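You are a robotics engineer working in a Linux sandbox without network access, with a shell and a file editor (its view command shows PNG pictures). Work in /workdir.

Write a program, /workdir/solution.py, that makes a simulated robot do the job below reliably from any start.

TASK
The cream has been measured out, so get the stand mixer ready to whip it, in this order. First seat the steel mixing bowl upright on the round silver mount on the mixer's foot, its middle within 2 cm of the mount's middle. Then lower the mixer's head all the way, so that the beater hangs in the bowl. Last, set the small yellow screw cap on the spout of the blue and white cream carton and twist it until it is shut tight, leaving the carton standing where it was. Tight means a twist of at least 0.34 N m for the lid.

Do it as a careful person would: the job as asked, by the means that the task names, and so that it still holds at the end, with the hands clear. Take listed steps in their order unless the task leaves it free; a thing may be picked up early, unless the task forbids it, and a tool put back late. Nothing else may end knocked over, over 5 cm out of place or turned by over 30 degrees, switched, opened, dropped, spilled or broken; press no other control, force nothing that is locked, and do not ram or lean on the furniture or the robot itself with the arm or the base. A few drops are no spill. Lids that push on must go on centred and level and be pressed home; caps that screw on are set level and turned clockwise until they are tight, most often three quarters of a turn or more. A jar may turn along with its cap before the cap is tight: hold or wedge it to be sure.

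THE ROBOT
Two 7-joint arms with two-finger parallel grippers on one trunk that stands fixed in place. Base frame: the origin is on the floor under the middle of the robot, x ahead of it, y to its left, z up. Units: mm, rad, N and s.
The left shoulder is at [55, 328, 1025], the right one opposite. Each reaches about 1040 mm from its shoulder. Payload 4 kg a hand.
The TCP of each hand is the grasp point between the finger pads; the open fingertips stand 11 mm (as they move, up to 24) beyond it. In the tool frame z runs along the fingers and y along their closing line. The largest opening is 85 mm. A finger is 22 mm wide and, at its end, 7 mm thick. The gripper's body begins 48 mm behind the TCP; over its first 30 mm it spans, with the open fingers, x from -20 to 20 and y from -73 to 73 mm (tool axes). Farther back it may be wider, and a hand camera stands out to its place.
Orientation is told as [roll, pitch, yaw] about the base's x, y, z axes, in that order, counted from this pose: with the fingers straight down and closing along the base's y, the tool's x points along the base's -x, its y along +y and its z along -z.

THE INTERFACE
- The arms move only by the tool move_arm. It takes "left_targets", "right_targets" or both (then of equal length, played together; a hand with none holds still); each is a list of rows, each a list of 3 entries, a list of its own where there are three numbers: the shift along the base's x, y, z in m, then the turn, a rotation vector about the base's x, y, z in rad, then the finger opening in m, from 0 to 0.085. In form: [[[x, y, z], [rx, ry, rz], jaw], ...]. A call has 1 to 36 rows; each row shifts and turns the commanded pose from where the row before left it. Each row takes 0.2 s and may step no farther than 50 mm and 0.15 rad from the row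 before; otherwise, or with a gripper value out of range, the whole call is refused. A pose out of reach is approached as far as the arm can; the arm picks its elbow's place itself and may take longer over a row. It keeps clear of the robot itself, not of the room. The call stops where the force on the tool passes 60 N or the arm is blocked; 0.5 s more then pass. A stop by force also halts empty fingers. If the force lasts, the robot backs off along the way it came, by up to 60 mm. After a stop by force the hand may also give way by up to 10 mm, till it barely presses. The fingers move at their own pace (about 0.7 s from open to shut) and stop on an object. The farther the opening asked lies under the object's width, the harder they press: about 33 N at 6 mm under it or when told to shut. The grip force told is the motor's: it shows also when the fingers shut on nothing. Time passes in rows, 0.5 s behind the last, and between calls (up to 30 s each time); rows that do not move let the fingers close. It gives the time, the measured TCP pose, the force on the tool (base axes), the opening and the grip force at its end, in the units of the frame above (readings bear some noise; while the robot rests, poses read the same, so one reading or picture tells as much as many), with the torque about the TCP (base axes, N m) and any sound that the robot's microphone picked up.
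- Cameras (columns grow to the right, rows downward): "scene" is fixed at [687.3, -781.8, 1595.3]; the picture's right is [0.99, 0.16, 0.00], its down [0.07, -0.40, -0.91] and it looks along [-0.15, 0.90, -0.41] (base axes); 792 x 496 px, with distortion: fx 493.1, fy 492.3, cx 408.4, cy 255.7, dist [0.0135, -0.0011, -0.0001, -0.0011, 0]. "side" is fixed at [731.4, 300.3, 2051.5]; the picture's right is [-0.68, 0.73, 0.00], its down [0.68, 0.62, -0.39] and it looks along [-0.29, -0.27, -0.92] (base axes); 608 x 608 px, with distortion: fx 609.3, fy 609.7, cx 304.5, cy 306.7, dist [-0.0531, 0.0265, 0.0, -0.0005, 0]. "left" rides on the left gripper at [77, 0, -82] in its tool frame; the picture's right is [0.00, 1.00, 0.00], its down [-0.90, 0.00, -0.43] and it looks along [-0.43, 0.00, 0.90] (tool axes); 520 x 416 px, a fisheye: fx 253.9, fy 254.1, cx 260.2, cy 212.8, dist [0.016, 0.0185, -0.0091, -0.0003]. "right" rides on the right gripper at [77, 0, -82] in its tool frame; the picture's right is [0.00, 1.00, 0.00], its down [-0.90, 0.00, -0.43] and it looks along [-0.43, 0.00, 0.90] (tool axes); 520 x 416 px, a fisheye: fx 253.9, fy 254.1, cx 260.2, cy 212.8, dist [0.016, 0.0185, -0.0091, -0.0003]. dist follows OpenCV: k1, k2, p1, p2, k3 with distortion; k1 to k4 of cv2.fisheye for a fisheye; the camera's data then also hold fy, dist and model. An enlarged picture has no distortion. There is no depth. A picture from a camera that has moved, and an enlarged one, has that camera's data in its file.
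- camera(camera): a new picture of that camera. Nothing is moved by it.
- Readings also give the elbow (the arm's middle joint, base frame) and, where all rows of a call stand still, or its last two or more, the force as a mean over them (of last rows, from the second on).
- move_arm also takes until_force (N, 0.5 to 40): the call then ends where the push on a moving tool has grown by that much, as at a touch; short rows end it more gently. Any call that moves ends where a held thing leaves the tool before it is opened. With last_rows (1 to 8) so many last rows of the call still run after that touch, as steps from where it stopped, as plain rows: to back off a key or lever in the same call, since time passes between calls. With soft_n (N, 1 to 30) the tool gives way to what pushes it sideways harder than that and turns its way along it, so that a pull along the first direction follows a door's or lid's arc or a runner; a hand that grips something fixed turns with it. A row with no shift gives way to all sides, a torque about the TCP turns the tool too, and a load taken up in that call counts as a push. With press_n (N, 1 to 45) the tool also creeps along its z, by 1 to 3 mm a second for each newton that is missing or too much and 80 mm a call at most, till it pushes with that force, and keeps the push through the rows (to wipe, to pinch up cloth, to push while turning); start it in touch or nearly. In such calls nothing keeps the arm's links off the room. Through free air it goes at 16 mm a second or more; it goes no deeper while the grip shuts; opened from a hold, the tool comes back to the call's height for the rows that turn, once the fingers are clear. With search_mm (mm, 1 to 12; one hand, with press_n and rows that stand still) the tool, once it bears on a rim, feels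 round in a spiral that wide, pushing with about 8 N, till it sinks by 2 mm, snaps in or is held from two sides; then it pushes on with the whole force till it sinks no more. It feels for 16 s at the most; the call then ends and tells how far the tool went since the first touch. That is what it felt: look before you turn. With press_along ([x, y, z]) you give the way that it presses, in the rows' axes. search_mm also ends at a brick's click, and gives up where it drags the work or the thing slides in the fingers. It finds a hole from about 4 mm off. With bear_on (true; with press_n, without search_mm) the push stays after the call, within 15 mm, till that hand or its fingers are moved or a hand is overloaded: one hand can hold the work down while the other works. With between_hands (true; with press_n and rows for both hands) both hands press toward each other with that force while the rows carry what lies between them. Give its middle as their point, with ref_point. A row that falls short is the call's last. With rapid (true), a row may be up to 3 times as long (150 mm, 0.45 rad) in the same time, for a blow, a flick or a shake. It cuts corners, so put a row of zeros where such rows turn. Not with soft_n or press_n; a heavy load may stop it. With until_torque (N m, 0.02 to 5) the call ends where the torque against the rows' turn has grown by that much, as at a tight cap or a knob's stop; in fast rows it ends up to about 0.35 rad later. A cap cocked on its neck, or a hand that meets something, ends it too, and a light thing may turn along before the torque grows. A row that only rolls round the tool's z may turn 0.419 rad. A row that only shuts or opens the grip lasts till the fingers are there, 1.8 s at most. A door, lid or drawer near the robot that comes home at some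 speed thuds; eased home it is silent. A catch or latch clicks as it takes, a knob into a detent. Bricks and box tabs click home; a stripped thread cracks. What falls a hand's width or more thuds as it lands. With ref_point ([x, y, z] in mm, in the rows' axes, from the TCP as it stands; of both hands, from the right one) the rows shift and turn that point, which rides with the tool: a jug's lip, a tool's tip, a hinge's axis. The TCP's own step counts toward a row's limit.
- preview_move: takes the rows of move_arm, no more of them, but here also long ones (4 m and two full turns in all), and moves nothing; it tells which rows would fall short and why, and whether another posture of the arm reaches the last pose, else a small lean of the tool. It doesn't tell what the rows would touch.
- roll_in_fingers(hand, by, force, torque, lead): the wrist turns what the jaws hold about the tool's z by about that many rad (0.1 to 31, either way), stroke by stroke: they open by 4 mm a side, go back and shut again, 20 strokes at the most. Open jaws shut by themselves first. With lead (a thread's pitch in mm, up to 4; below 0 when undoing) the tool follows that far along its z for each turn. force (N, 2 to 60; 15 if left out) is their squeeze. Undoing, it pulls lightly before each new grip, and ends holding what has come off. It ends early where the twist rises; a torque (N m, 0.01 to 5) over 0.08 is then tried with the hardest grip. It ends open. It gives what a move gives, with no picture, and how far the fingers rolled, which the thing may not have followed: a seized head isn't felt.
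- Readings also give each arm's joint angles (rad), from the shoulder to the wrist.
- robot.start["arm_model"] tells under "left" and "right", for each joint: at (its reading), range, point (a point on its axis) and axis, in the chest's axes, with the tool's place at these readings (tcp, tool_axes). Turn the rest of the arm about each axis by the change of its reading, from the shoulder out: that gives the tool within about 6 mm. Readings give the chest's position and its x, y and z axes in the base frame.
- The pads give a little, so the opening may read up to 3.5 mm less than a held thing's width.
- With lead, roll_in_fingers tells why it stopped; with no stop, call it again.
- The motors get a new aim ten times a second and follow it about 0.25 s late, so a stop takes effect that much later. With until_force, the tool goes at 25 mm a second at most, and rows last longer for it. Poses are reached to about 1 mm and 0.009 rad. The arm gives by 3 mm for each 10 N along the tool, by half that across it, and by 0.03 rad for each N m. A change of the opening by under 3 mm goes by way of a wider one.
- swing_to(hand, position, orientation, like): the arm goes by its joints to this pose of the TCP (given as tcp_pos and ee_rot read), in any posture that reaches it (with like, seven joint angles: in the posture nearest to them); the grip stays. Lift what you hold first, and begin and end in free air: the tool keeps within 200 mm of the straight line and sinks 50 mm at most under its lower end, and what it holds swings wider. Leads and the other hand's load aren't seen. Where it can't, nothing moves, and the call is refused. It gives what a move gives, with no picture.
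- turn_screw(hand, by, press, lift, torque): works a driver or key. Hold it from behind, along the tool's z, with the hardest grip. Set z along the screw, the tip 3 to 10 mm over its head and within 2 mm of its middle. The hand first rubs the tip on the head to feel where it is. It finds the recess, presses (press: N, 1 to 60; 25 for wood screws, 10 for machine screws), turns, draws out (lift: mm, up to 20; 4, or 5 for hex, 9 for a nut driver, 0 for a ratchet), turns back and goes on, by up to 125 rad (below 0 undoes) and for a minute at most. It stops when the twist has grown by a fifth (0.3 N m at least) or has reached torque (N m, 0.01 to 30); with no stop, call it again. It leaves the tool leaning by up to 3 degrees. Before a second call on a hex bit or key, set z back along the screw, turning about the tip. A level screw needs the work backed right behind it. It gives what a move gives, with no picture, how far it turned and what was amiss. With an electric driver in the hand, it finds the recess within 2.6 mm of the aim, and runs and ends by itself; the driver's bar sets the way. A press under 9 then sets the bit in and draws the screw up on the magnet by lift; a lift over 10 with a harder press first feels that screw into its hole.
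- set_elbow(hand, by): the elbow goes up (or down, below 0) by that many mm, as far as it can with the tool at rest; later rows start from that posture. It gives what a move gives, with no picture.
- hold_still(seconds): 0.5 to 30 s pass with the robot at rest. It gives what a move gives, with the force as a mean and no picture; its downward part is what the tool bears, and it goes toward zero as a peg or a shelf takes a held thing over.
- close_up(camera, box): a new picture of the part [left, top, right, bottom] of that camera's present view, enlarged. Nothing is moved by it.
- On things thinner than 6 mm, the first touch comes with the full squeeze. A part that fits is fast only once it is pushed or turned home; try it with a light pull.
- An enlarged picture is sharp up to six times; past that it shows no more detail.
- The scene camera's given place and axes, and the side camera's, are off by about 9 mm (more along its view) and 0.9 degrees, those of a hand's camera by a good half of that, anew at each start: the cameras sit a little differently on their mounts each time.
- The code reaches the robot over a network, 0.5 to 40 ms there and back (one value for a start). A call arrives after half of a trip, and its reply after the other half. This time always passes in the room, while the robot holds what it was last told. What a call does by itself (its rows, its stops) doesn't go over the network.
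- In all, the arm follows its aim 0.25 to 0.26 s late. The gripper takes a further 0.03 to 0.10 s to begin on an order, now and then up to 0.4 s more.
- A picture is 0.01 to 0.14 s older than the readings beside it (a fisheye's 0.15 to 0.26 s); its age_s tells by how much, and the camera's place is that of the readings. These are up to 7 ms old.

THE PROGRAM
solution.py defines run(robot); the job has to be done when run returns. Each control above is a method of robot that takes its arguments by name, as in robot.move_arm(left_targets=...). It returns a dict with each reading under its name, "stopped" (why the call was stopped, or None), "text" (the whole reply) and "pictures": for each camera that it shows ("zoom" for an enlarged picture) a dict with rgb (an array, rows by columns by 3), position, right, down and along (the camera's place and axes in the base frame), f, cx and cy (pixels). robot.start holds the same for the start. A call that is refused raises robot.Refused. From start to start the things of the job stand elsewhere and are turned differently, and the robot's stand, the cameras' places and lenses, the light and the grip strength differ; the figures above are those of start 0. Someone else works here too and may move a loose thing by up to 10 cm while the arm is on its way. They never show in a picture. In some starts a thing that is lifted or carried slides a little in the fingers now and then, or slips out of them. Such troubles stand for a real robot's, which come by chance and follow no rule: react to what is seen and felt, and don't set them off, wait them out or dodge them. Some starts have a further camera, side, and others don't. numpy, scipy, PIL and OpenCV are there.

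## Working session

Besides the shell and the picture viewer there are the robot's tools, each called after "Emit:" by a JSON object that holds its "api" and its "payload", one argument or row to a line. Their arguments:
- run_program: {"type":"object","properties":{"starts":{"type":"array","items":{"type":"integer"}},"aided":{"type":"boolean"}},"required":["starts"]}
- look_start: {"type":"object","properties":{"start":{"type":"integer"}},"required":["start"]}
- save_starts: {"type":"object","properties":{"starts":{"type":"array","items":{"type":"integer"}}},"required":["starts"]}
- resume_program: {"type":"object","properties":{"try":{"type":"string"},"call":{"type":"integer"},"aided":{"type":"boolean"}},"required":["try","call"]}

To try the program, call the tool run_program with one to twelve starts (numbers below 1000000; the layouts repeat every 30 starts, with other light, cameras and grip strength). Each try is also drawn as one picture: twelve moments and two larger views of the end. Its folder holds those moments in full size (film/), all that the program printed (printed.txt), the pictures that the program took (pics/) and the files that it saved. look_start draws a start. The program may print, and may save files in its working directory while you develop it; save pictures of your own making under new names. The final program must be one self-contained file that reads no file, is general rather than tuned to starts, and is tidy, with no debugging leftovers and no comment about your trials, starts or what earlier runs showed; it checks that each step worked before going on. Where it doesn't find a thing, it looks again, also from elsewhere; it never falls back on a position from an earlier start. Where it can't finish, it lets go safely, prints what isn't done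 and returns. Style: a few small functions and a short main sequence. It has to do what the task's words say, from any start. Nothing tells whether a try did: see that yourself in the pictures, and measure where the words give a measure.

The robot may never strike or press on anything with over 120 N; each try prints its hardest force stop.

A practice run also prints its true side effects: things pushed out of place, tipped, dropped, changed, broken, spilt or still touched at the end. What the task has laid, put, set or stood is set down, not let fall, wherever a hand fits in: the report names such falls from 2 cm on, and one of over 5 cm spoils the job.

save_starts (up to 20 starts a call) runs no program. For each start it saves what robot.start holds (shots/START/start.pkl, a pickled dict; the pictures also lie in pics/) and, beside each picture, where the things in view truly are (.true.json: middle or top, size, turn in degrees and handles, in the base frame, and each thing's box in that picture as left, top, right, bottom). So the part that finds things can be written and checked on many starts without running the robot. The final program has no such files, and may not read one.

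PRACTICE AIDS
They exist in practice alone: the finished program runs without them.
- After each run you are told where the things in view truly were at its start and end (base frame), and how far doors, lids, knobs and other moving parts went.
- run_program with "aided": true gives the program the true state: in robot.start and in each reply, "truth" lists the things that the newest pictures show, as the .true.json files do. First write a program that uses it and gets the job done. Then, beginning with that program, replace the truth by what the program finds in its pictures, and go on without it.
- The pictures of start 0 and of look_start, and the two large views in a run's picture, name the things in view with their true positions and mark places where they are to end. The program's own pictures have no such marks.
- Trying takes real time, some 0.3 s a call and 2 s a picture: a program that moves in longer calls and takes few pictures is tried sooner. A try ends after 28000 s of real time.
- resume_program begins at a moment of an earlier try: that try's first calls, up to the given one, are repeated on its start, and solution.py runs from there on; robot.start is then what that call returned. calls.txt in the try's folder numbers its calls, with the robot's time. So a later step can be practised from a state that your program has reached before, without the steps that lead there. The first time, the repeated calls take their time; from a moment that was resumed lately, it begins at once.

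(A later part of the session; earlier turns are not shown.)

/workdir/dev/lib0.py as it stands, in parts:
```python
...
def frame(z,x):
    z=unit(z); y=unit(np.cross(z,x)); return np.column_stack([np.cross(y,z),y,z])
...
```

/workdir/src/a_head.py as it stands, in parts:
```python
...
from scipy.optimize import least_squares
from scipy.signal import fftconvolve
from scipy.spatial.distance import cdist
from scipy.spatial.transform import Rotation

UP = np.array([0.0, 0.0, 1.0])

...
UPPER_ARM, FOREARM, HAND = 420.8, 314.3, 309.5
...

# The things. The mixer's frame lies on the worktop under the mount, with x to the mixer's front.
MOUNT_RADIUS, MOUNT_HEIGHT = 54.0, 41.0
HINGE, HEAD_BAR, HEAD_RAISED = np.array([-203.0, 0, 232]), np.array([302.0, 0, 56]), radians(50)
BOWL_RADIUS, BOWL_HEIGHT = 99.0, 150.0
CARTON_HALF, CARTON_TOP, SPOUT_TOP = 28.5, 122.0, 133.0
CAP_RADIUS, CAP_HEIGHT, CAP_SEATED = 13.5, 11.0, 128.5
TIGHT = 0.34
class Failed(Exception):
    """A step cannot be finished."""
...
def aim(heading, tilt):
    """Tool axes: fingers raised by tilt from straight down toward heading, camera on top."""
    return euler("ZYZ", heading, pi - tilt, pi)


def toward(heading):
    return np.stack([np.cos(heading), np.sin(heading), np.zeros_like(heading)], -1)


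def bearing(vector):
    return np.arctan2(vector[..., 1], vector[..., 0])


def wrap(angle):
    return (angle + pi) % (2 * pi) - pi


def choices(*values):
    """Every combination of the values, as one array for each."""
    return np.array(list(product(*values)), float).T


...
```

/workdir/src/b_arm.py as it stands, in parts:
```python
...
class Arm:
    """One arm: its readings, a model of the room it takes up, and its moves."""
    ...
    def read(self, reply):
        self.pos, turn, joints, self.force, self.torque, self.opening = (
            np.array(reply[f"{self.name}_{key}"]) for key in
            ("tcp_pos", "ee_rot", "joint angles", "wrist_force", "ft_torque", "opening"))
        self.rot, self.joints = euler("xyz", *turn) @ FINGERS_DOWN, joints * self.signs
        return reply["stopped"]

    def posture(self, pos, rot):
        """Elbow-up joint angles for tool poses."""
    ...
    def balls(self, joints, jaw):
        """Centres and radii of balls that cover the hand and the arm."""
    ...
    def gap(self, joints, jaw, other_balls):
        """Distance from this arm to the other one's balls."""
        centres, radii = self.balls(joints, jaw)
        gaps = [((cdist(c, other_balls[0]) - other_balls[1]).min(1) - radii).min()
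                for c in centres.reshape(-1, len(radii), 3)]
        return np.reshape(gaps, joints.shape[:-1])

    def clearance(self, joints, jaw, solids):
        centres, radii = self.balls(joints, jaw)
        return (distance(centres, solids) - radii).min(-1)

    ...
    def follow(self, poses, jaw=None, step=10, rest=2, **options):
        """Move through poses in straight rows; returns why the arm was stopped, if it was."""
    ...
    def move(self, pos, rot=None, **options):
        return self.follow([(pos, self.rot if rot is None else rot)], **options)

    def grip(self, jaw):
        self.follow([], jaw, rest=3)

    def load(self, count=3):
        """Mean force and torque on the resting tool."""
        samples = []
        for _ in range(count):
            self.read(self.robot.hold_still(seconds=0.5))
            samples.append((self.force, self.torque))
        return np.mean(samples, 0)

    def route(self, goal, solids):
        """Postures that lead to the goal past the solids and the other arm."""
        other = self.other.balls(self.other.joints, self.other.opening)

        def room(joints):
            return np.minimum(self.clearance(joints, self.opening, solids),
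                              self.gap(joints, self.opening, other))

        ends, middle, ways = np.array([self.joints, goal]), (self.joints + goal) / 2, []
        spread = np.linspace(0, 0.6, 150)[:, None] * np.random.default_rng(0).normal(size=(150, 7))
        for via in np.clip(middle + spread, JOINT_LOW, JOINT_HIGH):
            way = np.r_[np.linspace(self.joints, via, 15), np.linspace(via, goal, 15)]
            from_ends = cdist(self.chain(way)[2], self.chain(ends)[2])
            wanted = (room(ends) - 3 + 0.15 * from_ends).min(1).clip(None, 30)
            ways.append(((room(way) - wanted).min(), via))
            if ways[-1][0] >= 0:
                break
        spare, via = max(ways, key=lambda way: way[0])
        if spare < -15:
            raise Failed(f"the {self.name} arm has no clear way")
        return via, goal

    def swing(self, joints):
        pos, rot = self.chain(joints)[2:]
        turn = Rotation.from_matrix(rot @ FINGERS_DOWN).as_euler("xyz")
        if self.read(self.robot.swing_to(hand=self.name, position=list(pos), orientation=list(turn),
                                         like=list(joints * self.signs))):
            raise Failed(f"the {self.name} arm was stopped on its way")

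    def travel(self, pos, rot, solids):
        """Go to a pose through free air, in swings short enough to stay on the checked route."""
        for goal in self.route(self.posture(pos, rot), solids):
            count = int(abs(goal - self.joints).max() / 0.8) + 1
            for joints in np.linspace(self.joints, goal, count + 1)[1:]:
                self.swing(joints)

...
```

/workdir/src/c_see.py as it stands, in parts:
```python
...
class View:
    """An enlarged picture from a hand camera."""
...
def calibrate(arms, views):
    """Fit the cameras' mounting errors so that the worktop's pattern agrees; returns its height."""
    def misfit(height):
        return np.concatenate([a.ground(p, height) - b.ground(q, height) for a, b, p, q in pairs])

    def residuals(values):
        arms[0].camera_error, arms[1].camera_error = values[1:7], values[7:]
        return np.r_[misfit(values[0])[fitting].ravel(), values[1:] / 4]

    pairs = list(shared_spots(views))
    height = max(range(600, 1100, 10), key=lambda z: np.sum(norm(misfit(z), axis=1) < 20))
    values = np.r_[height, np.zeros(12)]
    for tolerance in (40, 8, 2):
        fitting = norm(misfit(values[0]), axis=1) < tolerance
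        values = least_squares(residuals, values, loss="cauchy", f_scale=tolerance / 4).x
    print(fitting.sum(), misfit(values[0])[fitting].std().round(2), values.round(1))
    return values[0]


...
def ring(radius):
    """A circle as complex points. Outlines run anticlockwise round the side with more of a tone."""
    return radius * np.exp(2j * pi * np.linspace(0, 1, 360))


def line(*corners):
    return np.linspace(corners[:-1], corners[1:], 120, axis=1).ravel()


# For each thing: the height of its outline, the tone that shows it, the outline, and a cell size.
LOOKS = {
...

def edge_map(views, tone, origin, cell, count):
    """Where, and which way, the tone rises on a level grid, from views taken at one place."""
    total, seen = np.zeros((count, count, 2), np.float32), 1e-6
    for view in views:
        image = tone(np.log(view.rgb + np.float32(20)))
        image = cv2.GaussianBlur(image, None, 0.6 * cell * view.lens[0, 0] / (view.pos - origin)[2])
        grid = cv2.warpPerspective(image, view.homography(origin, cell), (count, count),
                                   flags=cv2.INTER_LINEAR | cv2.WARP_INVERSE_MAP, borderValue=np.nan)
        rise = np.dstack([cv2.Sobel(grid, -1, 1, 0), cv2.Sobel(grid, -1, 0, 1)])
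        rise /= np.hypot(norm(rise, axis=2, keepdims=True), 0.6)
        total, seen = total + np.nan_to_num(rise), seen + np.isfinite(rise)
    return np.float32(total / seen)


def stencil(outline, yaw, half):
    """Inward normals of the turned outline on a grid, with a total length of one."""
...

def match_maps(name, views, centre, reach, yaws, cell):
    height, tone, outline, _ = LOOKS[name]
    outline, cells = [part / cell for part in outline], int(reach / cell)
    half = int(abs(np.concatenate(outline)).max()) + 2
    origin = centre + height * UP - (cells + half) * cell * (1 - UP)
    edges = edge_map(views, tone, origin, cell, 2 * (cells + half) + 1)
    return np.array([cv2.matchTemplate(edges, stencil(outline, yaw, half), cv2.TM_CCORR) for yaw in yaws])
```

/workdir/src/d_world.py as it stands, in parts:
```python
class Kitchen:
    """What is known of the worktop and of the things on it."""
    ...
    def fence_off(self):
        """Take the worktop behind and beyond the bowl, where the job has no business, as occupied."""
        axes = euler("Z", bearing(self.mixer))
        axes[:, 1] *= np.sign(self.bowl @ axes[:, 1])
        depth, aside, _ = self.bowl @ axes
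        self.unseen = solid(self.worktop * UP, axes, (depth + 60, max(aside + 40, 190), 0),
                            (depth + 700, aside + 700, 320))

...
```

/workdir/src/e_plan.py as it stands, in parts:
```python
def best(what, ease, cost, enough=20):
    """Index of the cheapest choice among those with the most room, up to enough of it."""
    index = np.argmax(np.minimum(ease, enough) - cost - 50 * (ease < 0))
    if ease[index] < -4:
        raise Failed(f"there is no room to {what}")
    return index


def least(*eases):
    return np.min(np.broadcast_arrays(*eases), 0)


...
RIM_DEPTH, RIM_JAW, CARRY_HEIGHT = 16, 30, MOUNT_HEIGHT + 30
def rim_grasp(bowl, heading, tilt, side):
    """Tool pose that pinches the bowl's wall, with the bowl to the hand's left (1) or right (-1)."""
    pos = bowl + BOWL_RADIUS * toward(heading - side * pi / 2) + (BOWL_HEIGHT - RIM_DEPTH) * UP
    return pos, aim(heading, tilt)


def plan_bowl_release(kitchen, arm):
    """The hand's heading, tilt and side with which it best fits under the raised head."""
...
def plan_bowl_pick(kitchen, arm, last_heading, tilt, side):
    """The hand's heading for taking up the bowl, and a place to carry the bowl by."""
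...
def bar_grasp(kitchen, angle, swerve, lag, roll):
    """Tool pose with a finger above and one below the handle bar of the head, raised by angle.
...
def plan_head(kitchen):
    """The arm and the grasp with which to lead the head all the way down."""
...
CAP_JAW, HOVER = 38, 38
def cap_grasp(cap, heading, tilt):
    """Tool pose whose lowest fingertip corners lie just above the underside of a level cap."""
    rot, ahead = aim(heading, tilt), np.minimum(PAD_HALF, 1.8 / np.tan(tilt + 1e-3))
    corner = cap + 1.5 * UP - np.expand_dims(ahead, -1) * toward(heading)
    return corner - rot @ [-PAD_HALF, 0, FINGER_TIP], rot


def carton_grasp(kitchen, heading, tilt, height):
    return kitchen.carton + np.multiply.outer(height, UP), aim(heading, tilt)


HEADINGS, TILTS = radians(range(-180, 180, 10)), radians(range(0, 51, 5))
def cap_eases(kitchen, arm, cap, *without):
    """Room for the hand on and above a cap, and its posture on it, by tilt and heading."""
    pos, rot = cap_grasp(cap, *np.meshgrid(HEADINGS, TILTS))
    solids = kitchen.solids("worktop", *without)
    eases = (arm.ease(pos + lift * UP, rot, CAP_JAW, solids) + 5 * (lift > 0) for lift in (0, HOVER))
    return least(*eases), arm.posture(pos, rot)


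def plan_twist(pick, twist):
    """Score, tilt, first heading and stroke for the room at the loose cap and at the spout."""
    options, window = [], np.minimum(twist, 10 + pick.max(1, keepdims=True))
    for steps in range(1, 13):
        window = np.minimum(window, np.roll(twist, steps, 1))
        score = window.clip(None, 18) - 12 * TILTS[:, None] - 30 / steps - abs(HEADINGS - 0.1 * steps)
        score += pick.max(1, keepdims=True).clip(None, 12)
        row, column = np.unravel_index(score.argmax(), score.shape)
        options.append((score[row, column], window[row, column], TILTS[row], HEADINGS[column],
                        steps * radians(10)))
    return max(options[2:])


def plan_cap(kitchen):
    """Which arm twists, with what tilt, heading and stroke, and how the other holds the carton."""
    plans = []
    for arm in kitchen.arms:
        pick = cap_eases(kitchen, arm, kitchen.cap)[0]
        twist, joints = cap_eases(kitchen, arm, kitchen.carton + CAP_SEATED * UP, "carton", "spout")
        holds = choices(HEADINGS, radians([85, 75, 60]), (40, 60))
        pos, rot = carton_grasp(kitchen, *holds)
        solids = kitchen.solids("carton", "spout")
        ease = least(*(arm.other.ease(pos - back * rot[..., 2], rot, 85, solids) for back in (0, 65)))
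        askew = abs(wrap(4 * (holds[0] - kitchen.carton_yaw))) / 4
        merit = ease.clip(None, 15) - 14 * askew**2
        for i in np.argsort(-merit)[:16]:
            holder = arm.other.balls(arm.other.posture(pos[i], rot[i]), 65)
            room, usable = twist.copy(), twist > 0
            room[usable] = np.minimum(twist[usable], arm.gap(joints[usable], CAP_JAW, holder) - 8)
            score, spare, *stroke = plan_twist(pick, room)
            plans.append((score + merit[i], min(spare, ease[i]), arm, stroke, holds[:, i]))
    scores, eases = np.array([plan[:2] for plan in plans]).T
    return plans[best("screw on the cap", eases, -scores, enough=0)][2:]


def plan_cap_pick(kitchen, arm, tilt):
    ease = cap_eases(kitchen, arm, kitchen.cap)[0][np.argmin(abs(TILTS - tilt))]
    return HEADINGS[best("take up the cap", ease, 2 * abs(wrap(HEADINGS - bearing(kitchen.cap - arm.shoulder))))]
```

```bash
cd /workdir && python - <<'EOF'
s=open('src/c_see.py').read()
s=s.replace("    print(fitting.sum(), misfit(values[0])[fitting].std().round(2), values.round(1))\n","")
a=s.index("# For each thing: the height"); b=s.index("def edge_map")
s=s[:a]+'''# For each thing: the height of its outline, the tone that shows it, the outline, the least score.
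LOOKS = {
    "bowl": (BOWL_HEIGHT, brightness, [ring(BOWL_RADIUS + 1.5)], 0.42),
    "handle": (136, brightness, [line(104 - 7j, 138 - 7j, 138 + 7j, 104 + 7j)], 0),
    "mixer": (MOUNT_HEIGHT, brightness, [ring(MOUNT_RADIUS)], 0.6),
    "foot": (25, smoothness, [line(-230 - 120j, 105 - 120j, 105 + 120j, -230 + 120j)], 0),
    "carton": (CARTON_TOP, blueness, [CARTON_HALF * line(1 + 1j, -1 + 1j, -1 - 1j, 1 - 1j, 1 + 1j),
                                      ring(16.5)[::-1]], 0.38),
    "cap": (CAP_HEIGHT, yellowness, [ring(CAP_RADIUS)], 0.42)}


'''+s[b:s.index("def match_maps")]+'''def match(name, shots, centre, reach, yaws, cell):
    """Score, place and yaw of the outline's best fit. A shot is a list of views from one place."""
    height, tone, outline, _ = LOOKS[name]
    outline, cells = [part / cell for part in outline], int(reach / cell)
    half = int(abs(np.concatenate(outline)).max()) + 2
    origin = centre + height * UP - (cells + half) * cell * LEVEL
    stencils = [stencil(outline, yaw, half) for yaw in yaws]
    maps = [edge_map(views, tone, origin, cell, 2 * (cells + half) + 1) for views in shots]
    scores = np.array([[cv2.matchTemplate(m, s, cv2.TM_CCORR) for s in stencils] for m in maps])
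    turn, row, column = np.unravel_index((scores.clip(0)**2).sum(0).argmax(), scores.shape[1:])
    place = centre + cell * np.array([column - cells, row - cells, 0])
    return scores[:, turn, row, column].max(), place, yaws[turn]


def locate(name, shots, centre, reach):
    """Place and yaw of a thing that stands as high as centre and within reach of it, or None."""
    turns = radians(range(-40, 50, 10)) if name == "carton" else np.zeros(1)
    score, place, yaw = match(name, shots, centre, reach, turns, 2)
    if score < LOOKS[name][3]:
        return None
    if name in ("carton", "cap"):
        return match(name, shots, place, 4, yaw + turns / 6, 0.4)[1:]
    part, cell = ("handle", 2) if name == "bowl" else ("foot", 4)
    return place, match(part, shots, place, 4, radians(range(-180, 180)), cell)[2]


def photograph(arm, boxes):
    """Views of parts of the hand camera's picture, taken once the arm has come to rest."""
    arm.load(1)
    replies = (arm.robot.close_up(camera=arm.name, box=list(map(int, box))) for box in boxes)
    return [View(arm, reply["pictures"]["zoom"]) for reply in replies]


def overview(arm):
    return photograph(arm, [(20, 80, 180, 290), (175, 60, 345, 250), (340, 80, 500, 290)])


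def zoom(arm, target, radius):
    """A shot of a ball in the room; it is empty if the hand camera faces away from that."""
    x, y, z = ((target - arm.pos) @ arm.rot - CAMERA_PLACE) @ CAMERA_AXES
    side = np.hypot(x, y)
    pixel = FISHEYE_SIZE / 2 + FISHEYE_FOCUS * np.arctan2(side, z) * np.array([x, y]) / side
    if np.any(abs(pixel / FISHEYE_SIZE - 0.5) > 0.46):
        return []
    half = np.clip(FISHEYE_FOCUS * radius / np.hypot(side, z), 40, 125)
    pixel = np.clip(pixel, half + 15, FISHEYE_SIZE - half - 15)
    return photograph(arm, [(*pixel - half, *pixel + half)])


'''
open('src/c_see.py','w').write(s)

s=open('src/a_head.py').read()
s=s.replace("from scipy.signal import fftconvolve\n","")
s=s.replace("UP = np.array([0.0, 0.0, 1.0])","UP, LEVEL = np.array([0.0, 0.0, 1.0]), np.array([1.0, 1.0, 0.0])")
s=s.replace("\n# The things.",'''CAMERA_PLACE = np.array([77, 0, -82])
CAMERA_AXES = np.array([[0, 1, 0], [-0.9, 0, -0.43], [-0.43, 0, 0.9]]).T
FISHEYE_SIZE, FISHEYE_FOCUS = np.array([520, 416]), 254

# Lookouts: the wrist's distance and bearing from the shoulder, the hand's heading and its tilt.
INWARD, ASIDE, ACROSS = (150, -1.05, -0.2, 0.75), (150, 1.05, 0.2, 0.65), (150, 0.5, -0.8, 0.85)
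OTHER_LOOKOUTS = [(150, 1.2, 0.9, 0.6), (350, 0, -0.6, 0.55), (350, -0.5, 0.3, 0.55),
                  (350, 0.6, -0.3, 0.55)]

# The things.''')
open('src/a_head.py','w').write(s)

s=open('src/b_arm.py').read()
s=s[:s.index("    def travel")]+'''    def way_out(self, pos, rot, solids):
        """A place in free air to which the tool has a clear straight way from a pose."""
        if self.clearance(self.posture(pos, rot), self.opening, solids) > 40:
            return pos
        ways = aim(*choices(radians(range(0, 360, 30)), radians(range(90, 181, 30))))[..., 2]
        eases = [self.ease(pos + far * ways, rot, self.opening, solids) for far in (15, 30, 60)]
        return pos + 60 * ways[np.argmax(least(*eases) + np.mean(eases, 0))]

    def travel(self, pos, rot, solids):
        """Go to a pose through free air, in swings short enough to stay on the checked route."""
        self.glide(self.way_out(self.pos, self.rot, solids))
        for goal in self.route(self.posture(self.way_out(pos, rot, solids), rot), solids):
            count = int(abs(goal - self.joints).max() / 0.8) + 1
            for joints in np.linspace(self.joints, goal, count + 1)[1:]:
                self.swing(joints)
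        self.glide(pos, rot)

    def lookout(self, reach, direction, heading, tilt):
        """A pose high above the shoulder from which the hand camera overlooks the worktop."""
        rot = aim(self.side * heading, tilt)
        return self.shoulder + reach * toward(self.side * direction) + 600 * UP + HAND * rot[:, 2], rot


'''
s=s.replace('''    def grip(self, jaw):''','''    def glide(self, pos, rot=None):
        """Move straight to a place, where nothing should be in the way."""
        if norm(pos - self.pos) > 1 and self.move(pos, rot, until_force=6):
            raise Failed(f"something is in the {self.name} hand's way")

    def touch_down(self, depth, force=4):
        """Lower the tool till it meets something; tells whether it did."""
        return bool(self.move(self.pos - depth * UP, step=2, until_force=force))

    def grip(self, jaw):''')
s=s.replace("        return via, goal\n","        return [via, goal] if len(ways) > 1 else [goal]\n")
open('src/b_arm.py','w').write(s)

s=open('src/d_world.py').read()
s=s.rstrip()+'''

    def note(self, name, shots, centre, reach):
        """Take a thing's place and yaw from the shots; tells whether they show it."""
        found = any(shots) and locate(name, shots, centre, reach)
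        if found:
            setattr(self, name, found[0])
            setattr(self, f"{name}_yaw", found[1])
        return bool(found)

    def glance(self, name, reach):
        """Look for a thing round its last place, with the hands where they are."""
        place, size = getattr(self, name), abs(LOOKS[name][2][0]).max()
        target = place + LOOKS[name][0] * UP
        return any(self.note(name, [zoom(arm, target, 1.4 * size + reach)], place, reach)
                   for arm in sorted(self.arms, key=lambda arm: norm(arm.pos - target)))

    def confirm(self, name, tolerance=12):
        """Measure a thing afresh; it must still be where it was."""
        if not self.glance(name, tolerance):
            raise Failed(f"the {name} is not where it was")

    def search(self, name):
        """Look for a thing round its last place, then from one lookout after the other."""
        if getattr(self, name) is not None and self.glance(name, 120):
            return
        for lookout, arm in product([ACROSS, INWARD, ASIDE, *OTHER_LOOKOUTS], self.arms):
            pose = arm.lookout(*lookout)
            if arm.ease(*pose, arm.jaw, self.solids()) > 15 and (self.mixer is not None or lookout[0] < 200):
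                arm.travel(*pose, self.solids())
                if self.note(name, [overview(arm)], np.array([500, 0, self.worktop]), 800):
                    return
        raise Failed(f"the {name} is nowhere to be seen")

    def park(self, arm, lookout=ASIDE):
        pos, rot = arm.lookout(*lookout)
        if norm(pos - arm.pos) > 10:
            arm.travel(pos, rot, self.solids())


'''
open('src/d_world.py','w').write(s)

s=open('src/e_plan.py').read()
a=s.index("def plan_twist")
s=s[:a]+'''def plan_twist(pick, twist):
    """Score, room, tilt, first heading and stroke, from the room at the loose cap and the spout."""
    options, window = [], np.minimum(twist, 10 + pick)
    for steps in range(1, 13):
        window = np.minimum(window, np.roll(twist, steps, 1))
        score = window.clip(None, 18) + pick.clip(None, 12) - 12 * abs(TILTS[:, None] - 0.15)
        score -= 60 / steps + abs(HEADINGS - 0.1 * steps)
        row, column = np.unravel_index(score.argmax(), score.shape)
        options.append((score[row, column], window[row, column], TILTS[row], HEADINGS[column],
                        steps * radians(10)))
    return max(options[2:])


def plan_cap(kitchen, picks):
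    """Which arm twists, with what tilt, heading and stroke, and how the other holds the carton.

    picks gives, for each arm that may take the cap, the room for doing so at each tilt.
    """
    plans = []
    for arm, pick in picks.items():
        twist, joints = cap_eases(kitchen, arm, kitchen.carton + CAP_SEATED * UP, "carton", "spout")
        holds = choices(HEADINGS, radians([85, 75, 60]), (40, 60))
        pos, rot = carton_grasp(kitchen, *holds)
        solids = kitchen.solids("carton", "spout")
        ease = least(*(arm.other.ease(pos - back * rot[..., 2], rot, 85, solids) for back in (0, 65)))
        askew = abs(wrap(4 * (holds[0] - kitchen.carton_yaw))) / 4
        merit = ease.clip(None, 15) - 14 * askew**2
        for i in np.argsort(-merit)[:16]:
            holder = arm.other.balls(arm.other.posture(pos[i], rot[i]), 65)
            room, usable = twist.copy(), twist > 0
            room[usable] = np.minimum(twist[usable], arm.gap(joints[usable], CAP_JAW, holder) - 8)
            score, spare, *stroke = plan_twist(pick[:, None], room)
            plans.append((score + merit[i], min(spare, ease[i]), arm, stroke, holds[:, i]))
    scores, eases = np.array([plan[:2] for plan in plans]).T
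    return plans[best("screw on the cap", eases, -scores, enough=0)][2:]


def plan_cap_pick(kitchen, arm, tilt):
    ease = cap_eases(kitchen, arm, kitchen.cap)[0][np.argmin(abs(TILTS - tilt))]
    slant = abs(wrap(HEADINGS - bearing(kitchen.cap - arm.shoulder)))
    return HEADINGS[best("take up the cap", ease, 2 * slant)]


'''
open('src/e_plan.py','w').write(s)
EOF
cat > src/f_steps.py <<'EOF'
# ---------------------------------------------------------------- the steps

def survey(kitchen):
    """Look over the worktop with both hands, fit their cameras and find the things."""
    shots = []
    for arm in kitchen.arms:
        arm.move(arm.pos + [-90, 0, 60], jaw=5, step=25, rest=0)
    for lookout, arm in product((INWARD, ASIDE, ACROSS), kitchen.arms):
        arm.swing(arm.posture(*arm.lookout(*lookout)))
        shots.append(overview(arm))
    kitchen.worktop = calibrate(kitchen.arms, sum(shots, []))
    for name in ("mixer", "bowl", "carton", "cap"):
        if not kitchen.note(name, shots, np.array([500, 0, kitchen.worktop]), 800):
            kitchen.search(name)
    kitchen.fence_off()


def take_bowl(kitchen, arm, *grasp):
    """Pinch the bowl's rim and lift it."""
    pos, rot = rim_grasp(kitchen.bowl, *grasp)
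    above = (kitchen.worktop + 90 - kitchen.bowl[2]) * UP
    arm.grip(RIM_JAW)
    arm.travel(pos + above, rot, kitchen.solids())
    kitchen.confirm("bowl")
    pos, rot = rim_grasp(kitchen.bowl, *grasp)
    arm.glide(pos + 45 * UP, rot)
    empty = arm.load()[0][2]
    arm.glide(pos, rot)
    arm.grip(0)
    arm.move(pos + 25 * UP, step=5)
    if arm.load()[0][2] > empty - 4:
        raise Failed("the bowl did not come up with the hand")


def carry_bowl(kitchen, arm, heading, via, last_heading, tilt, side):
    """Bring the bowl over the mount and set it down; if it meets something, set it back."""
    first = kitchen.bowl * LEVEL + kitchen.worktop * UP
    stops = [(first, heading), *zip(np.linspace(via, kitchen.mixer, 8), np.linspace(heading, last_heading, 8))]
    poses = [rim_grasp(place + CARRY_HEIGHT * UP, turned, tilt, side) for place, turned in stops]
    stopped = arm.follow(poses, until_force=8)
    if stopped and arm.opening > 1.5:
        reached = np.argmin([norm(pos - arm.pos) for pos, _ in poses])
        arm.follow(poses[:max(reached, 1)][::-1])
    if arm.opening > 1.5:
        arm.touch_down(CARRY_HEIGHT + 5 if stopped else CARRY_HEIGHT - MOUNT_HEIGHT + 5, force=6)
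    if stopped:
        raise Failed("the bowl did not get to the mount")


def seat_bowl(kitchen):
    for name in ("mixer", "carton", "bowl"):
        kitchen.search(name)
    arm = min(kitchen.arms, key=lambda arm: norm(arm.shoulder - kitchen.bowl))
    kitchen.park(arm.other, ACROSS)
    last_heading, *hold = plan_bowl_release(kitchen, arm)
    heading, via = plan_bowl_pick(kitchen, arm, last_heading, *hold)
    take_bowl(kitchen, arm, heading, *hold)
    carry_bowl(kitchen, arm, heading, via, last_heading, *hold)
    arm.grip(RIM_JAW)
    arm.glide(arm.pos + 45 * UP)
    kitchen.bowl = kitchen.mixer + MOUNT_HEIGHT * UP
    kitchen.bowl_yaw += last_heading - heading
    kitchen.park(arm, ACROSS)
    kitchen.confirm("bowl", 40)
    offset = norm((kitchen.bowl - kitchen.mixer) * LEVEL)
    if offset > 12:
        raise Failed(f"the bowl stands {offset:.0f} mm off the mount's middle")
    print(f"The bowl is seated, {offset:.0f} mm from the mount's middle.")


def lower_head(kitchen):
    arm, grasp = plan_head(kitchen)
    kitchen.park(arm.other)
    poses = [bar_grasp(kitchen, angle, *grasp) for angle in np.linspace(kitchen.head_angle, 0.02, 12)]
    pos, rot = poses[0]
    arm.grip(45)
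    arm.travel(pos - 55 * rot[:, 2], rot, kitchen.solids())
    arm.glide(pos, rot)
    arm.grip(22)
    if arm.follow(poses, until_force=20):
        raise Failed("the head meets something on its way down")
    shut = arm.touch_down(30, force=12) and arm.pos[2] < poses[-1][0][2]
    arm.move(arm.pos + 5 * UP, jaw=45)
    arm.move(arm.pos - 55 * arm.rot[:, 2])
    if not shut:
        raise Failed("the head did not come down with the hand")
    kitchen.head_angle = 0
    kitchen.park(arm)
    print("The head is down.")


def take_cap(kitchen):
    """Pinch the cap and lift it; returns the arm, its tilt, and the cap's place in the tool's frame."""
    kitchen.search("carton")
    kitchen.search("cap")
    picks = {arm: cap_eases(kitchen, arm, kitchen.cap)[0].max(1) for arm in kitchen.arms}
    arm, (tilt, *_), _ = plan_cap(kitchen, picks)
    kitchen.park(arm.other)
    heading = plan_cap_pick(kitchen, arm, tilt)
    arm.grip(CAP_JAW)
    arm.travel(*cap_grasp(kitchen.cap + HOVER * UP, heading, tilt), kitchen.solids("worktop"))
    kitchen.confirm("cap")
    arm.glide(*cap_grasp(kitchen.cap + 16 * UP, heading, tilt))
    kitchen.confirm("cap")
    pos, rot = cap_grasp(kitchen.cap, heading, tilt)
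    arm.move(pos + 13 * UP, rot)
    if not arm.touch_down(22) or arm.pos[2] > pos[2] + 4:
        raise Failed("the fingers did not get down round the cap")
    arm.move(pos * LEVEL + (arm.pos[2] + 3) * UP, rot)
    arm.grip(0)
    held = (kitchen.cap - arm.pos) @ arm.rot
    arm.move(pos + HOVER * UP, rot, step=5)
    if abs(arm.opening - 2 * CAP_RADIUS) > 4:
        raise Failed("the cap did not come up with the hand")
    return arm, tilt, held


def cap_pose(cap, held, heading, tilt):
    rot = aim(heading, tilt)
    return cap - rot @ held, rot


def hold_carton(kitchen, arm, hold):
    pos, rot = carton_grasp(kitchen, *hold)
    arm.grip(85)
    arm.travel(pos - 65 * rot[:, 2], rot, kitchen.solids())
    kitchen.confirm("carton")
    arm.glide(*carton_grasp(kitchen, *hold))
    kitchen.confirm("carton")
    arm.grip(0)
    if arm.opening < 2 * CARTON_HALF - 10:
        raise Failed("the carton is not in the hand")


def set_cap(kitchen, arm, held, heading, tilt):
    """Set the cap level on the spout; returns its place there and in the tool's frame."""
    kitchen.cap = arm.pos + arm.rot @ held
    kitchen.confirm("cap")
    kitchen.confirm("carton")
    held = (kitchen.cap - arm.pos) @ arm.rot
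    for _ in range(2):
        arm.move(*cap_pose(kitchen.carton + (SPOUT_TOP + 6) * UP, held, heading, tilt))
    arm.touch_down(16, force=3)
    if (arm.pos + arm.rot @ held - kitchen.carton)[2] > CAP_SEATED + 2:
        arm.follow([], rest=5, press_n=6, press_along=[0, 0, -1], search_mm=4)
    cap = arm.pos + arm.rot @ held
    if abs((cap - kitchen.carton)[2] - CAP_SEATED) > 2.5:
        raise Failed("the cap did not go onto the spout")
    return cap, held


def tighten_cap(arm, cap, held, tilt, heading, stroke):
    """Turn the cap clockwise, stroke by stroke, till it is tight; returns the last twist."""
    pressing, turned = dict(press_n=5, press_along=[0, 0, -1]), 0
    free = arm.load()[1][2]
    while turned < 4 * pi:
        poses = [cap_pose(cap, held, heading - angle, tilt) for angle in np.linspace(0, stroke, 8)[1:]]
        stopped = arm.follow(poses, until_torque=0.2, **pressing)
        angle = wrap(heading - bearing(arm.rot[:, 0]))
        twist = arm.load()[1][2] - free
        while 0.1 < twist < TIGHT + 0.12 and angle < stroke + 0.1:
            angle += 0.05
            arm.move(*cap_pose(arm.pos + arm.rot @ held, held, heading - angle, tilt))
            twist = arm.load()[1][2] - free
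        turned += angle
        if twist > TIGHT + 0.08:
            return twist, turned
        cap = arm.pos + arm.rot @ held
        arm.grip(CAP_JAW)
        arm.follow([cap_pose(cap, held, heading - back, tilt) for back in np.linspace(angle, 0, 8)], step=20)
        arm.move(*cap_pose(cap, held, heading, tilt))
        arm.grip(0)
        turned += 0.02
    raise Failed("the cap does not get tight")


def cap_carton(kitchen):
    arm, tilt, held = take_cap(kitchen)
    _, twist, hold = plan_cap(kitchen, {arm: np.where(TILTS == tilt, 20, -99)})
    hover = kitchen.carton + (SPOUT_TOP + 25) * UP - 40 * toward(twist[1])
    arm.travel(*cap_pose(hover, held, twist[1], tilt), kitchen.solids())
    hold_carton(kitchen, arm.other, hold)
    cap, held = set_cap(kitchen, arm, held, twist[1], tilt)
    torque, turned = tighten_cap(arm, cap, held, *twist)
    arm.grip(CAP_JAW)
    arm.move(arm.pos + HOVER * UP)
    arm.other.grip(85)
    arm.other.move(arm.other.pos - 65 * arm.other.rot[:, 2])
    print(f"The cap is tight: {torque:.2f} N m after {np.degrees(turned):.0f} degrees.")


def run(robot):
    kitchen = Kitchen(robot)
    for step in (survey, seat_bowl, lower_head, cap_carton):
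        step(kitchen)
    for arm in kitchen.arms:
        kitchen.park(arm)
EOF
cat > dev/trace.py <<'EOF'


# ---- development tracing
import pickle as _pk, sys as _sys, time as _time
np.set_printoptions(precision=1,suppress=True,linewidth=250)
_log=open('trace.txt','w'); _views=[]
def _say(*a): print(*a,file=_log,flush=True)
def _where():
    f=_sys._getframe(2); o=[]
    while f and f.f_code.co_name!='run':
        if f.f_code.co_name[0] not in '<_': o.append(f.f_code.co_name)
        f=f.f_back
    return '/'.join([n for n in o[::-1] if n not in('follow','attempt')][1:4])
class _Robot:
    def __init__(s,r): s.r=r; s.start=r.start; s.Refused=r.Refused; s.n=0
    def __getattr__(s,name):
        def _call(**k):
            s.n+=1
            try: r=getattr(s.r,name)(**k)
            except s.r.Refused as e: _say(f'#{s.n} {name} REFUSED {e}'); raise
            for t in r.get('truth',[]): _T[t['name']]=t
            h=k.get('hand') or ('left' if 'left_targets' in k else 'right' if 'right_targets' in k else None)
            if h:
                ex=[l[:170] for l in r['text'].split('\n') if not l.startswith(('left_','right_','chest','clock','left joints','right joints'))]
                _say(f"#{s.n} {r['clock']} {h[0]} {_where()} {np.array(r[h+'_tcp_pos'])} F{np.array(r[h+'_wrist_force'])} T{r[h+'_ft_torque']} o{r[h+'_opening']} g{r[h+'_gripper_force']}",*ex)
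            return r
        return _call
_T={}
_names={'bowl':'mixer bowl','mixer':'stand mixer','carton':'double cream carton','cap':'lid'}
_match=match
def match(name,shots,centre,reach,yaws,cell):
    r=_match(name,shots,centre,reach,yaws,cell); t=_T.get(_names.get(name)); e=''
    if t:
        p=np.array(t['centre']); y=radians(t['yaw'])
        p=p+(68*toward(y-pi/2) if name=='mixer' else -18.5*toward(y) if name=='bowl' else 0)
        e=f"err{(r[1]-p)[:2]} true z{p[2]} yaw{t['yaw']} tilt{t['tilt']}"
    _say(f'   see {name} {shots[0][0].arm.name[0] if len(shots)==1 else ""} {r[0]:.2f} {r[1]} {np.degrees(r[2]):.0f}',e)
    return r
_photograph=photograph
def photograph(arm,boxes):
    v=_photograph(arm,boxes)
    _views.extend((arm.robot.n,arm.name,_where(),x.rgb,x.pos,x.axes,x.lens,arm.pos,arm.rot,dict(_T)) for x in v); return v
def _wrap(name,fmt):
    f=globals()[name]
    def _g(*a,**k):
        r=f(*a,**k); _say('  ',name,fmt(r,*a)); return r
    globals()[name]=_g
_D=lambda x:np.round(np.degrees(x))
_wrap('calibrate',lambda r,arms,v:f'{r:.1f} {arms[0].camera_error} {arms[1].camera_error}')
_wrap('best',lambda i,what,ease,*a:f'{what} ease {ease[i]:.0f}')
_wrap('plan_bowl_release',lambda r,*a:f'{_D(r[:2])} {r[2]}')
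_wrap('plan_bowl_pick',lambda r,*a:f'{_D(r[0])} {r[1]}')
_wrap('plan_head',lambda r,*a:f'{r[0].name} {np.array(r[1])}')
_wrap('plan_cap',lambda r,*a:f'{r[0].name} {_D(r[1])} hold {_D(r[2][:2])} {r[2][2]}')
_load=Arm.load
def _l(s,count=3):
    r=_load(s,count)
    if count>1: _say(f'   load {s.name[0]} F{r[0]} T{np.round(r[1]*100)} other T{np.round(np.array(s.robot.last[s.other.name+"_ft_torque"])*100) if 0 else ""}')
    return r
Arm.load=_l
_Failed=Failed.__init__
Failed.__init__=lambda s,m:(_say('!! FAILED',m),_Failed(s,m))[1]
_run=run
def run(robot):
    for t in robot.start.get('truth',[]): _T[t['name']]=t
    try: _run(_Robot(robot))
    finally: _pk.dump(_views,open('views.pkl','wb'))
EOF
cat > build.sh <<'EOF'
#!/bin/bash
cd /workdir; cat src/[a-f]_*.py > solution.py; [ "$1" = final ] || cat dev/trace.py >> solution.py; python -m py_compile solution.py
EOF
chmod +x build.sh; ./build.sh; wc -l solution.py
```

```text
940 solution.py
```

Emit:
{"api": "run_program", "payload": {
  "starts": [0],
  "aided": true
}}

```text
start 0: the program crashed; ended at 159 s after 76 calls; force stops 0; side effects: none; picture: runs/011_start0/film.png
truly, at the start (base frame, mm): mixer bowl middle [515.0, -223.0, 985.0], turned 90.0 degrees; stand mixer middle [688.0, 20.0, 1022.0], turned -90.0 degrees; stand mixer head middle [784.0, 20.0, 1272.0], turned to 50.0 degrees (shut 0.0, open 50.0); double cream carton middle [599.0, 285.0, 976.0], turned 67.0 degrees; microwave door middle [606.0, -494.0, 1061.0], turned to 0.0 degrees (shut 0.0, open 100.0); stand mixer beater middle [614.0, 20.0, 1234.0], turned to 0.0 degrees (shut 0.0, open 180.0); lid middle [720.0, 240.0, 915.0], turned 90.0 degrees
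truly, at the end (base frame, mm): mixer bowl middle [611.0, 34.0, 1026.0], turned 120.0 degrees; stand mixer middle [688.0, 20.0, 1022.0], turned -90.0 degrees; stand mixer head middle [782.0, 20.0, 1271.0], turned to 49.1 degrees (shut 0.0, open 50.0); double cream carton middle [599.0, 285.0, 976.0], turned 67.0 degrees; stand mixer beater middle [613.0, 20.0, 1231.0], turned to 0.0 degrees (shut 0.0, open 180.0); stand mixer speed dial middle [833.0, -53.0, 1216.0], turned to 0.0 degrees (shut 0.0, open 120.0); lid middle [720.0, 240.0, 915.0], turned 90.0 degrees
truly, parts that move: stand mixer head turns from 0 (shut) to 50 (open) degrees: 50 at the start, 49.1 to 50 on the way, 49.1 at the end; microwave door turns from 0 (shut) to 100 (open) degrees: 0 at the start, 0 to 0 on the way, 0 at the end; stand mixer beater turns from 0 (shut) to 180 (open) degrees: 0 at the start, 0 to 0 on the way, 0 at the end; microwave turntable turns from 0 (shut) to 90 (open) degrees: 0 at the start, 0 to 0 on the way, 0 at the end; microwave time dial turns from 0 (shut) to 330 (open) degrees: -0 at the start, -0 to -0 on the way, -0 at the end; microwave stop button slides from 0 (shut) to 2 (open) mm: -0 at the start, -0 to -0 on the way, -0 at the end; stand mixer speed dial turns from 0 (shut) to 120 (open) degrees: 0 at the start, 0 to 0 on the way, 0 at the end; microwave start button slides from 0 (shut) to 2 (open) mm: -0 at the start, -0 to -0 on the way, -0 at the end
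The bowl is seated, 4 mm from the mount's middle.
Traceback (most recent call last):
  File "solution.py", line 939, in run
    try: _run(_Robot(robot))
         ~~~~^^^^^^^^^^^^^^^
  File "solution.py", line 871, in run
    step(kitchen)
    ~~~~^^^^^^^^^
  File "solution.py", line 762, in lower_head
    raise Failed("the head did not come down with the hand")
<run_path>.Failed: the head did not come down with the hand
```

```bash
cd /workdir && cut -c1-210 runs/011_start0/trace.txt | tail -n +9
```

```text
   calibrate 912.7 [  2.5  -1.8 -14.7  -3.   -2.3   0.1] [ 1.7 -2.6 -0.2  4.7  1.4 -3.7]
   see mixer  0.95 [616.   22.  912.7] 0 err[-4.  2.] true z1022.0 yaw-90.0 tilt0
   see foot  0.83 [616.   18.  912.7] -180 
   see bowl  0.92 [ 514.  -240.   912.7] 0 err[-1.   1.5] true z985.0 yaw90.0 tilt0
   see handle  0.82 [ 512.  -238.   912.7] 90 
   see carton  0.46 [600.  288.  912.7] -20 err[1. 3.] true z976.0 yaw67.0 tilt0
   see carton  0.25 [602.  287.2 912.7] -23 err[3.  2.2] true z976.0 yaw67.0 tilt0
   see cap  0.83 [714.  238.  912.7] 0 err[-6. -2.] true z915.0 yaw90.0 tilt0
   see cap  0.59 [714.8 240.8 912.7] 0 err[-5.2  0.8] true z915.0 yaw90.0 tilt0
   see mixer l 0.88 [616.   22.  912.7] 0 err[-4.  2.] true z1022.0 yaw-90.0 tilt0
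   see foot l 0.82 [620.   26.  912.7] 178 
   see carton l 0.53 [598.  287.2 912.7] -20 err[-1.   2.2] true z976.0 yaw67.0 tilt0
   see carton l 0.26 [595.2 286.4 912.7] -23 err[-3.8  1.4] true z976.0 yaw67.0 tilt0
   see bowl r 0.70 [ 514.  -240.   912.7] 0 err[-1.   1.5] true z985.0 yaw90.0 tilt0
   see handle r 0.54 [ 518.  -244.   912.7] 92 
   best seat the bowl ease 14
   plan_bowl_release [42. 46.] 1.0
   best carry the bowl ease 18
   plan_bowl_pick 12.0 [ 461.5 -171.8  912.7]
#39 61.8 r take_bowl/grip [ 353.6 -234.7 1420.6] F[ 0.   0.3 -0.7] T[0.0, 0.01, -0.01] o30.1 g0.0
#40 64.1 r take_bowl/travel/swing [ 453.7 -287.3 1307.6] F[-0.1  0.5  0.7] T[0.0, 0.0, 0.0] o30.1 g0.2
#41 66.4 r take_bowl/travel/swing [ 482.4 -336.6 1166.3] F[ 0.5  0.1 -0.1] T[-0.01, 0.03, 0.0] o30.1 g0.0
#42 69.7 r take_bowl/travel/glide [ 534.9 -336.3 1137.4] F[ 0.5  0.  -0.2] T[0.01, -0.01, 0.0] o30.1 g0.1
   see bowl r 0.67 [ 514.  -240.   912.7] 0 err[-1.   1.5] true z985.0 yaw90.0 tilt0
   see handle r 0.44 [ 514.  -244.   912.7] -103 
#45 74.1 r take_bowl/glide/move [ 534.7 -338.2 1091.8] F[-0.1  0.5 -0.3] T[0.0, 0.01, 0.0] o30.1 g0.1
   load r F[-0.1 -0.3  0.1] T[ 1.  0. -1.] other T
#49 79.8 r take_bowl/glide/move [ 535.  -334.8 1046.6] F[ 0.8 -0.1 -1.1] T[0.01, 0.02, -0.03] o30.1 g0.0
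#50 81.3 r take_bowl/grip [ 535.2 -334.6 1046.7] F[0.9 2.  2.2] T[0.09, 0.09, -0.15] o5.6 g31.9
#51 83.4 r take_bowl/move [ 534.5 -338.5 1070.9] F[-0.5  0.  -7.2] T[-0.7, -0.07, 0.02] o6.0 g32.0
   load r F[ 0.5  0.1 -7.2] T[-71. -16.  -1.] other T
#55 99.8 r carry_bowl [ 608.3 -135.2 1118.4] F[ 0.   0.8 -7.3] T[-0.61, -0.36, 0.01] o6.0 g32.1
#56 105.1 r carry_bowl [ 681.7  -52.4 1118.9] F[ 0.8  0.7 -8.1] T[-0.56, -0.44, 0.04] o6.0 g32.1
#57 109.2 r carry_bowl/touch_down/move [ 680.9  -52.9 1088.9] F[-0.1  0.  -6.4] T[-0.48, -0.29, 0.03] o5.7 g31.9 stopped in row 18 (right hand): the force on the tool changed by as much as was asked; the comman
#58 110.8 r grip [ 681.1  -51.5 1089.8] F[ 0.4  0.1 -0.4] T[-0.02, 0.01, -0.01] o30.3 g0.1
#59 113.5 r glide/move [ 681.5  -50.4 1134.8] F[0.2 0.7 0.2] T[-0.02, 0.02, 0.03] o30.3 g0.0
#60 116.8 r park/travel/glide [ 680.1 -103.2 1165.3] F[0.8 0.6 0.1] T[-0.04, 0.05, 0.02] o30.3 g0.0
#61 119.0 r park/travel/swing [ 555.6 -219.5 1309.9] F[-0.9  0.1 -1. ] T[0.02, -0.01, -0.04] o30.3 g0.1
#62 121.3 r park/travel/swing [ 353.1 -234.8 1420.6] F[ 0.1 -0.4 -0.5] T[0.03, -0.01, 0.01] o30.3 g0.0
   see bowl l 0.86 [620.   20.  953.7] 0 err[-0.2  2. ] true z1026.0 yaw120.0 tilt0
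   see handle l 0.81 [624.   16.  953.7] -11 
   best lower the head ease 39
   plan_head right [ 0.   0.6 -1.6]
#65 125.4 l park/travel/swing [ 317.7  498.3 1378.1] F[-0.5 -0.5 -0.6] T[0.03, 0.04, 0.01] o3.8 g0.0
#66 126.8 r grip [ 353.6 -234.8 1420.4] F[ 0.5 -0.3  0.3] T[0.0, -0.02, 0.02] o44.8 g0.1
#67 128.9 r travel/swing [ 426.8 -271.5 1372. ] F[ 0.2 -0.1 -0.4] T[-0.01, 0.04, 0.0] o44.8 g0.1
#68 130.9 r travel/swing [ 511.7 -272.1 1368.5] F[0.3 0.4 0.9] T[-0.01, -0.02, -0.03] o44.8 g0.1
#69 132.9 r travel/swing [ 602.1 -176.1 1382.6] F[-0.1 -0.9  0.8] T[-0.03, -0.01, 0.02] o44.8 g0.0
#70 135.1 r travel/swing [ 608.5   22.1 1433.7] F[0.3 0.3 0.2] T[0.02, -0.01, -0.02] o44.8 g0.0
#71 138.2 r glide/move [ 659.5   20.9 1413.9] F[0.  0.  0.5] T[-0.01, 0.0, 0.0] o44.8 g0.0
#72 139.5 r grip [ 659.5   21.  1413.8] F[-0.4  0.3 -0.5] T[0.0, 0.0, 0.02] o22.1 g0.1
#73 151.2 r  [ 511.7   26.4 1208.6] F[ 0.6 -1.   0.5] T[0.02, 0.0, -0.02] o22.1 g0.0
#74 155.3 r touch_down/move [ 510.5   25.  1177.4] F[ 0.6 -0.7 -0.6] T[0.0, -0.02, 0.03] o22.1 g0.0
#75 156.4 r move [ 510.6   24.9 1181.8] F[-0.2  0.6 -0.2] T[0.0, -0.01, -0.02] o44.9 g0.1
#76 158.5 r move [ 455.1   25.  1182.9] F[ 0.9 -0.1  0.7] T[0.01, -0.04, -0.01] o44.9 g0.0
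!! FAILED the head did not come down with the hand
```

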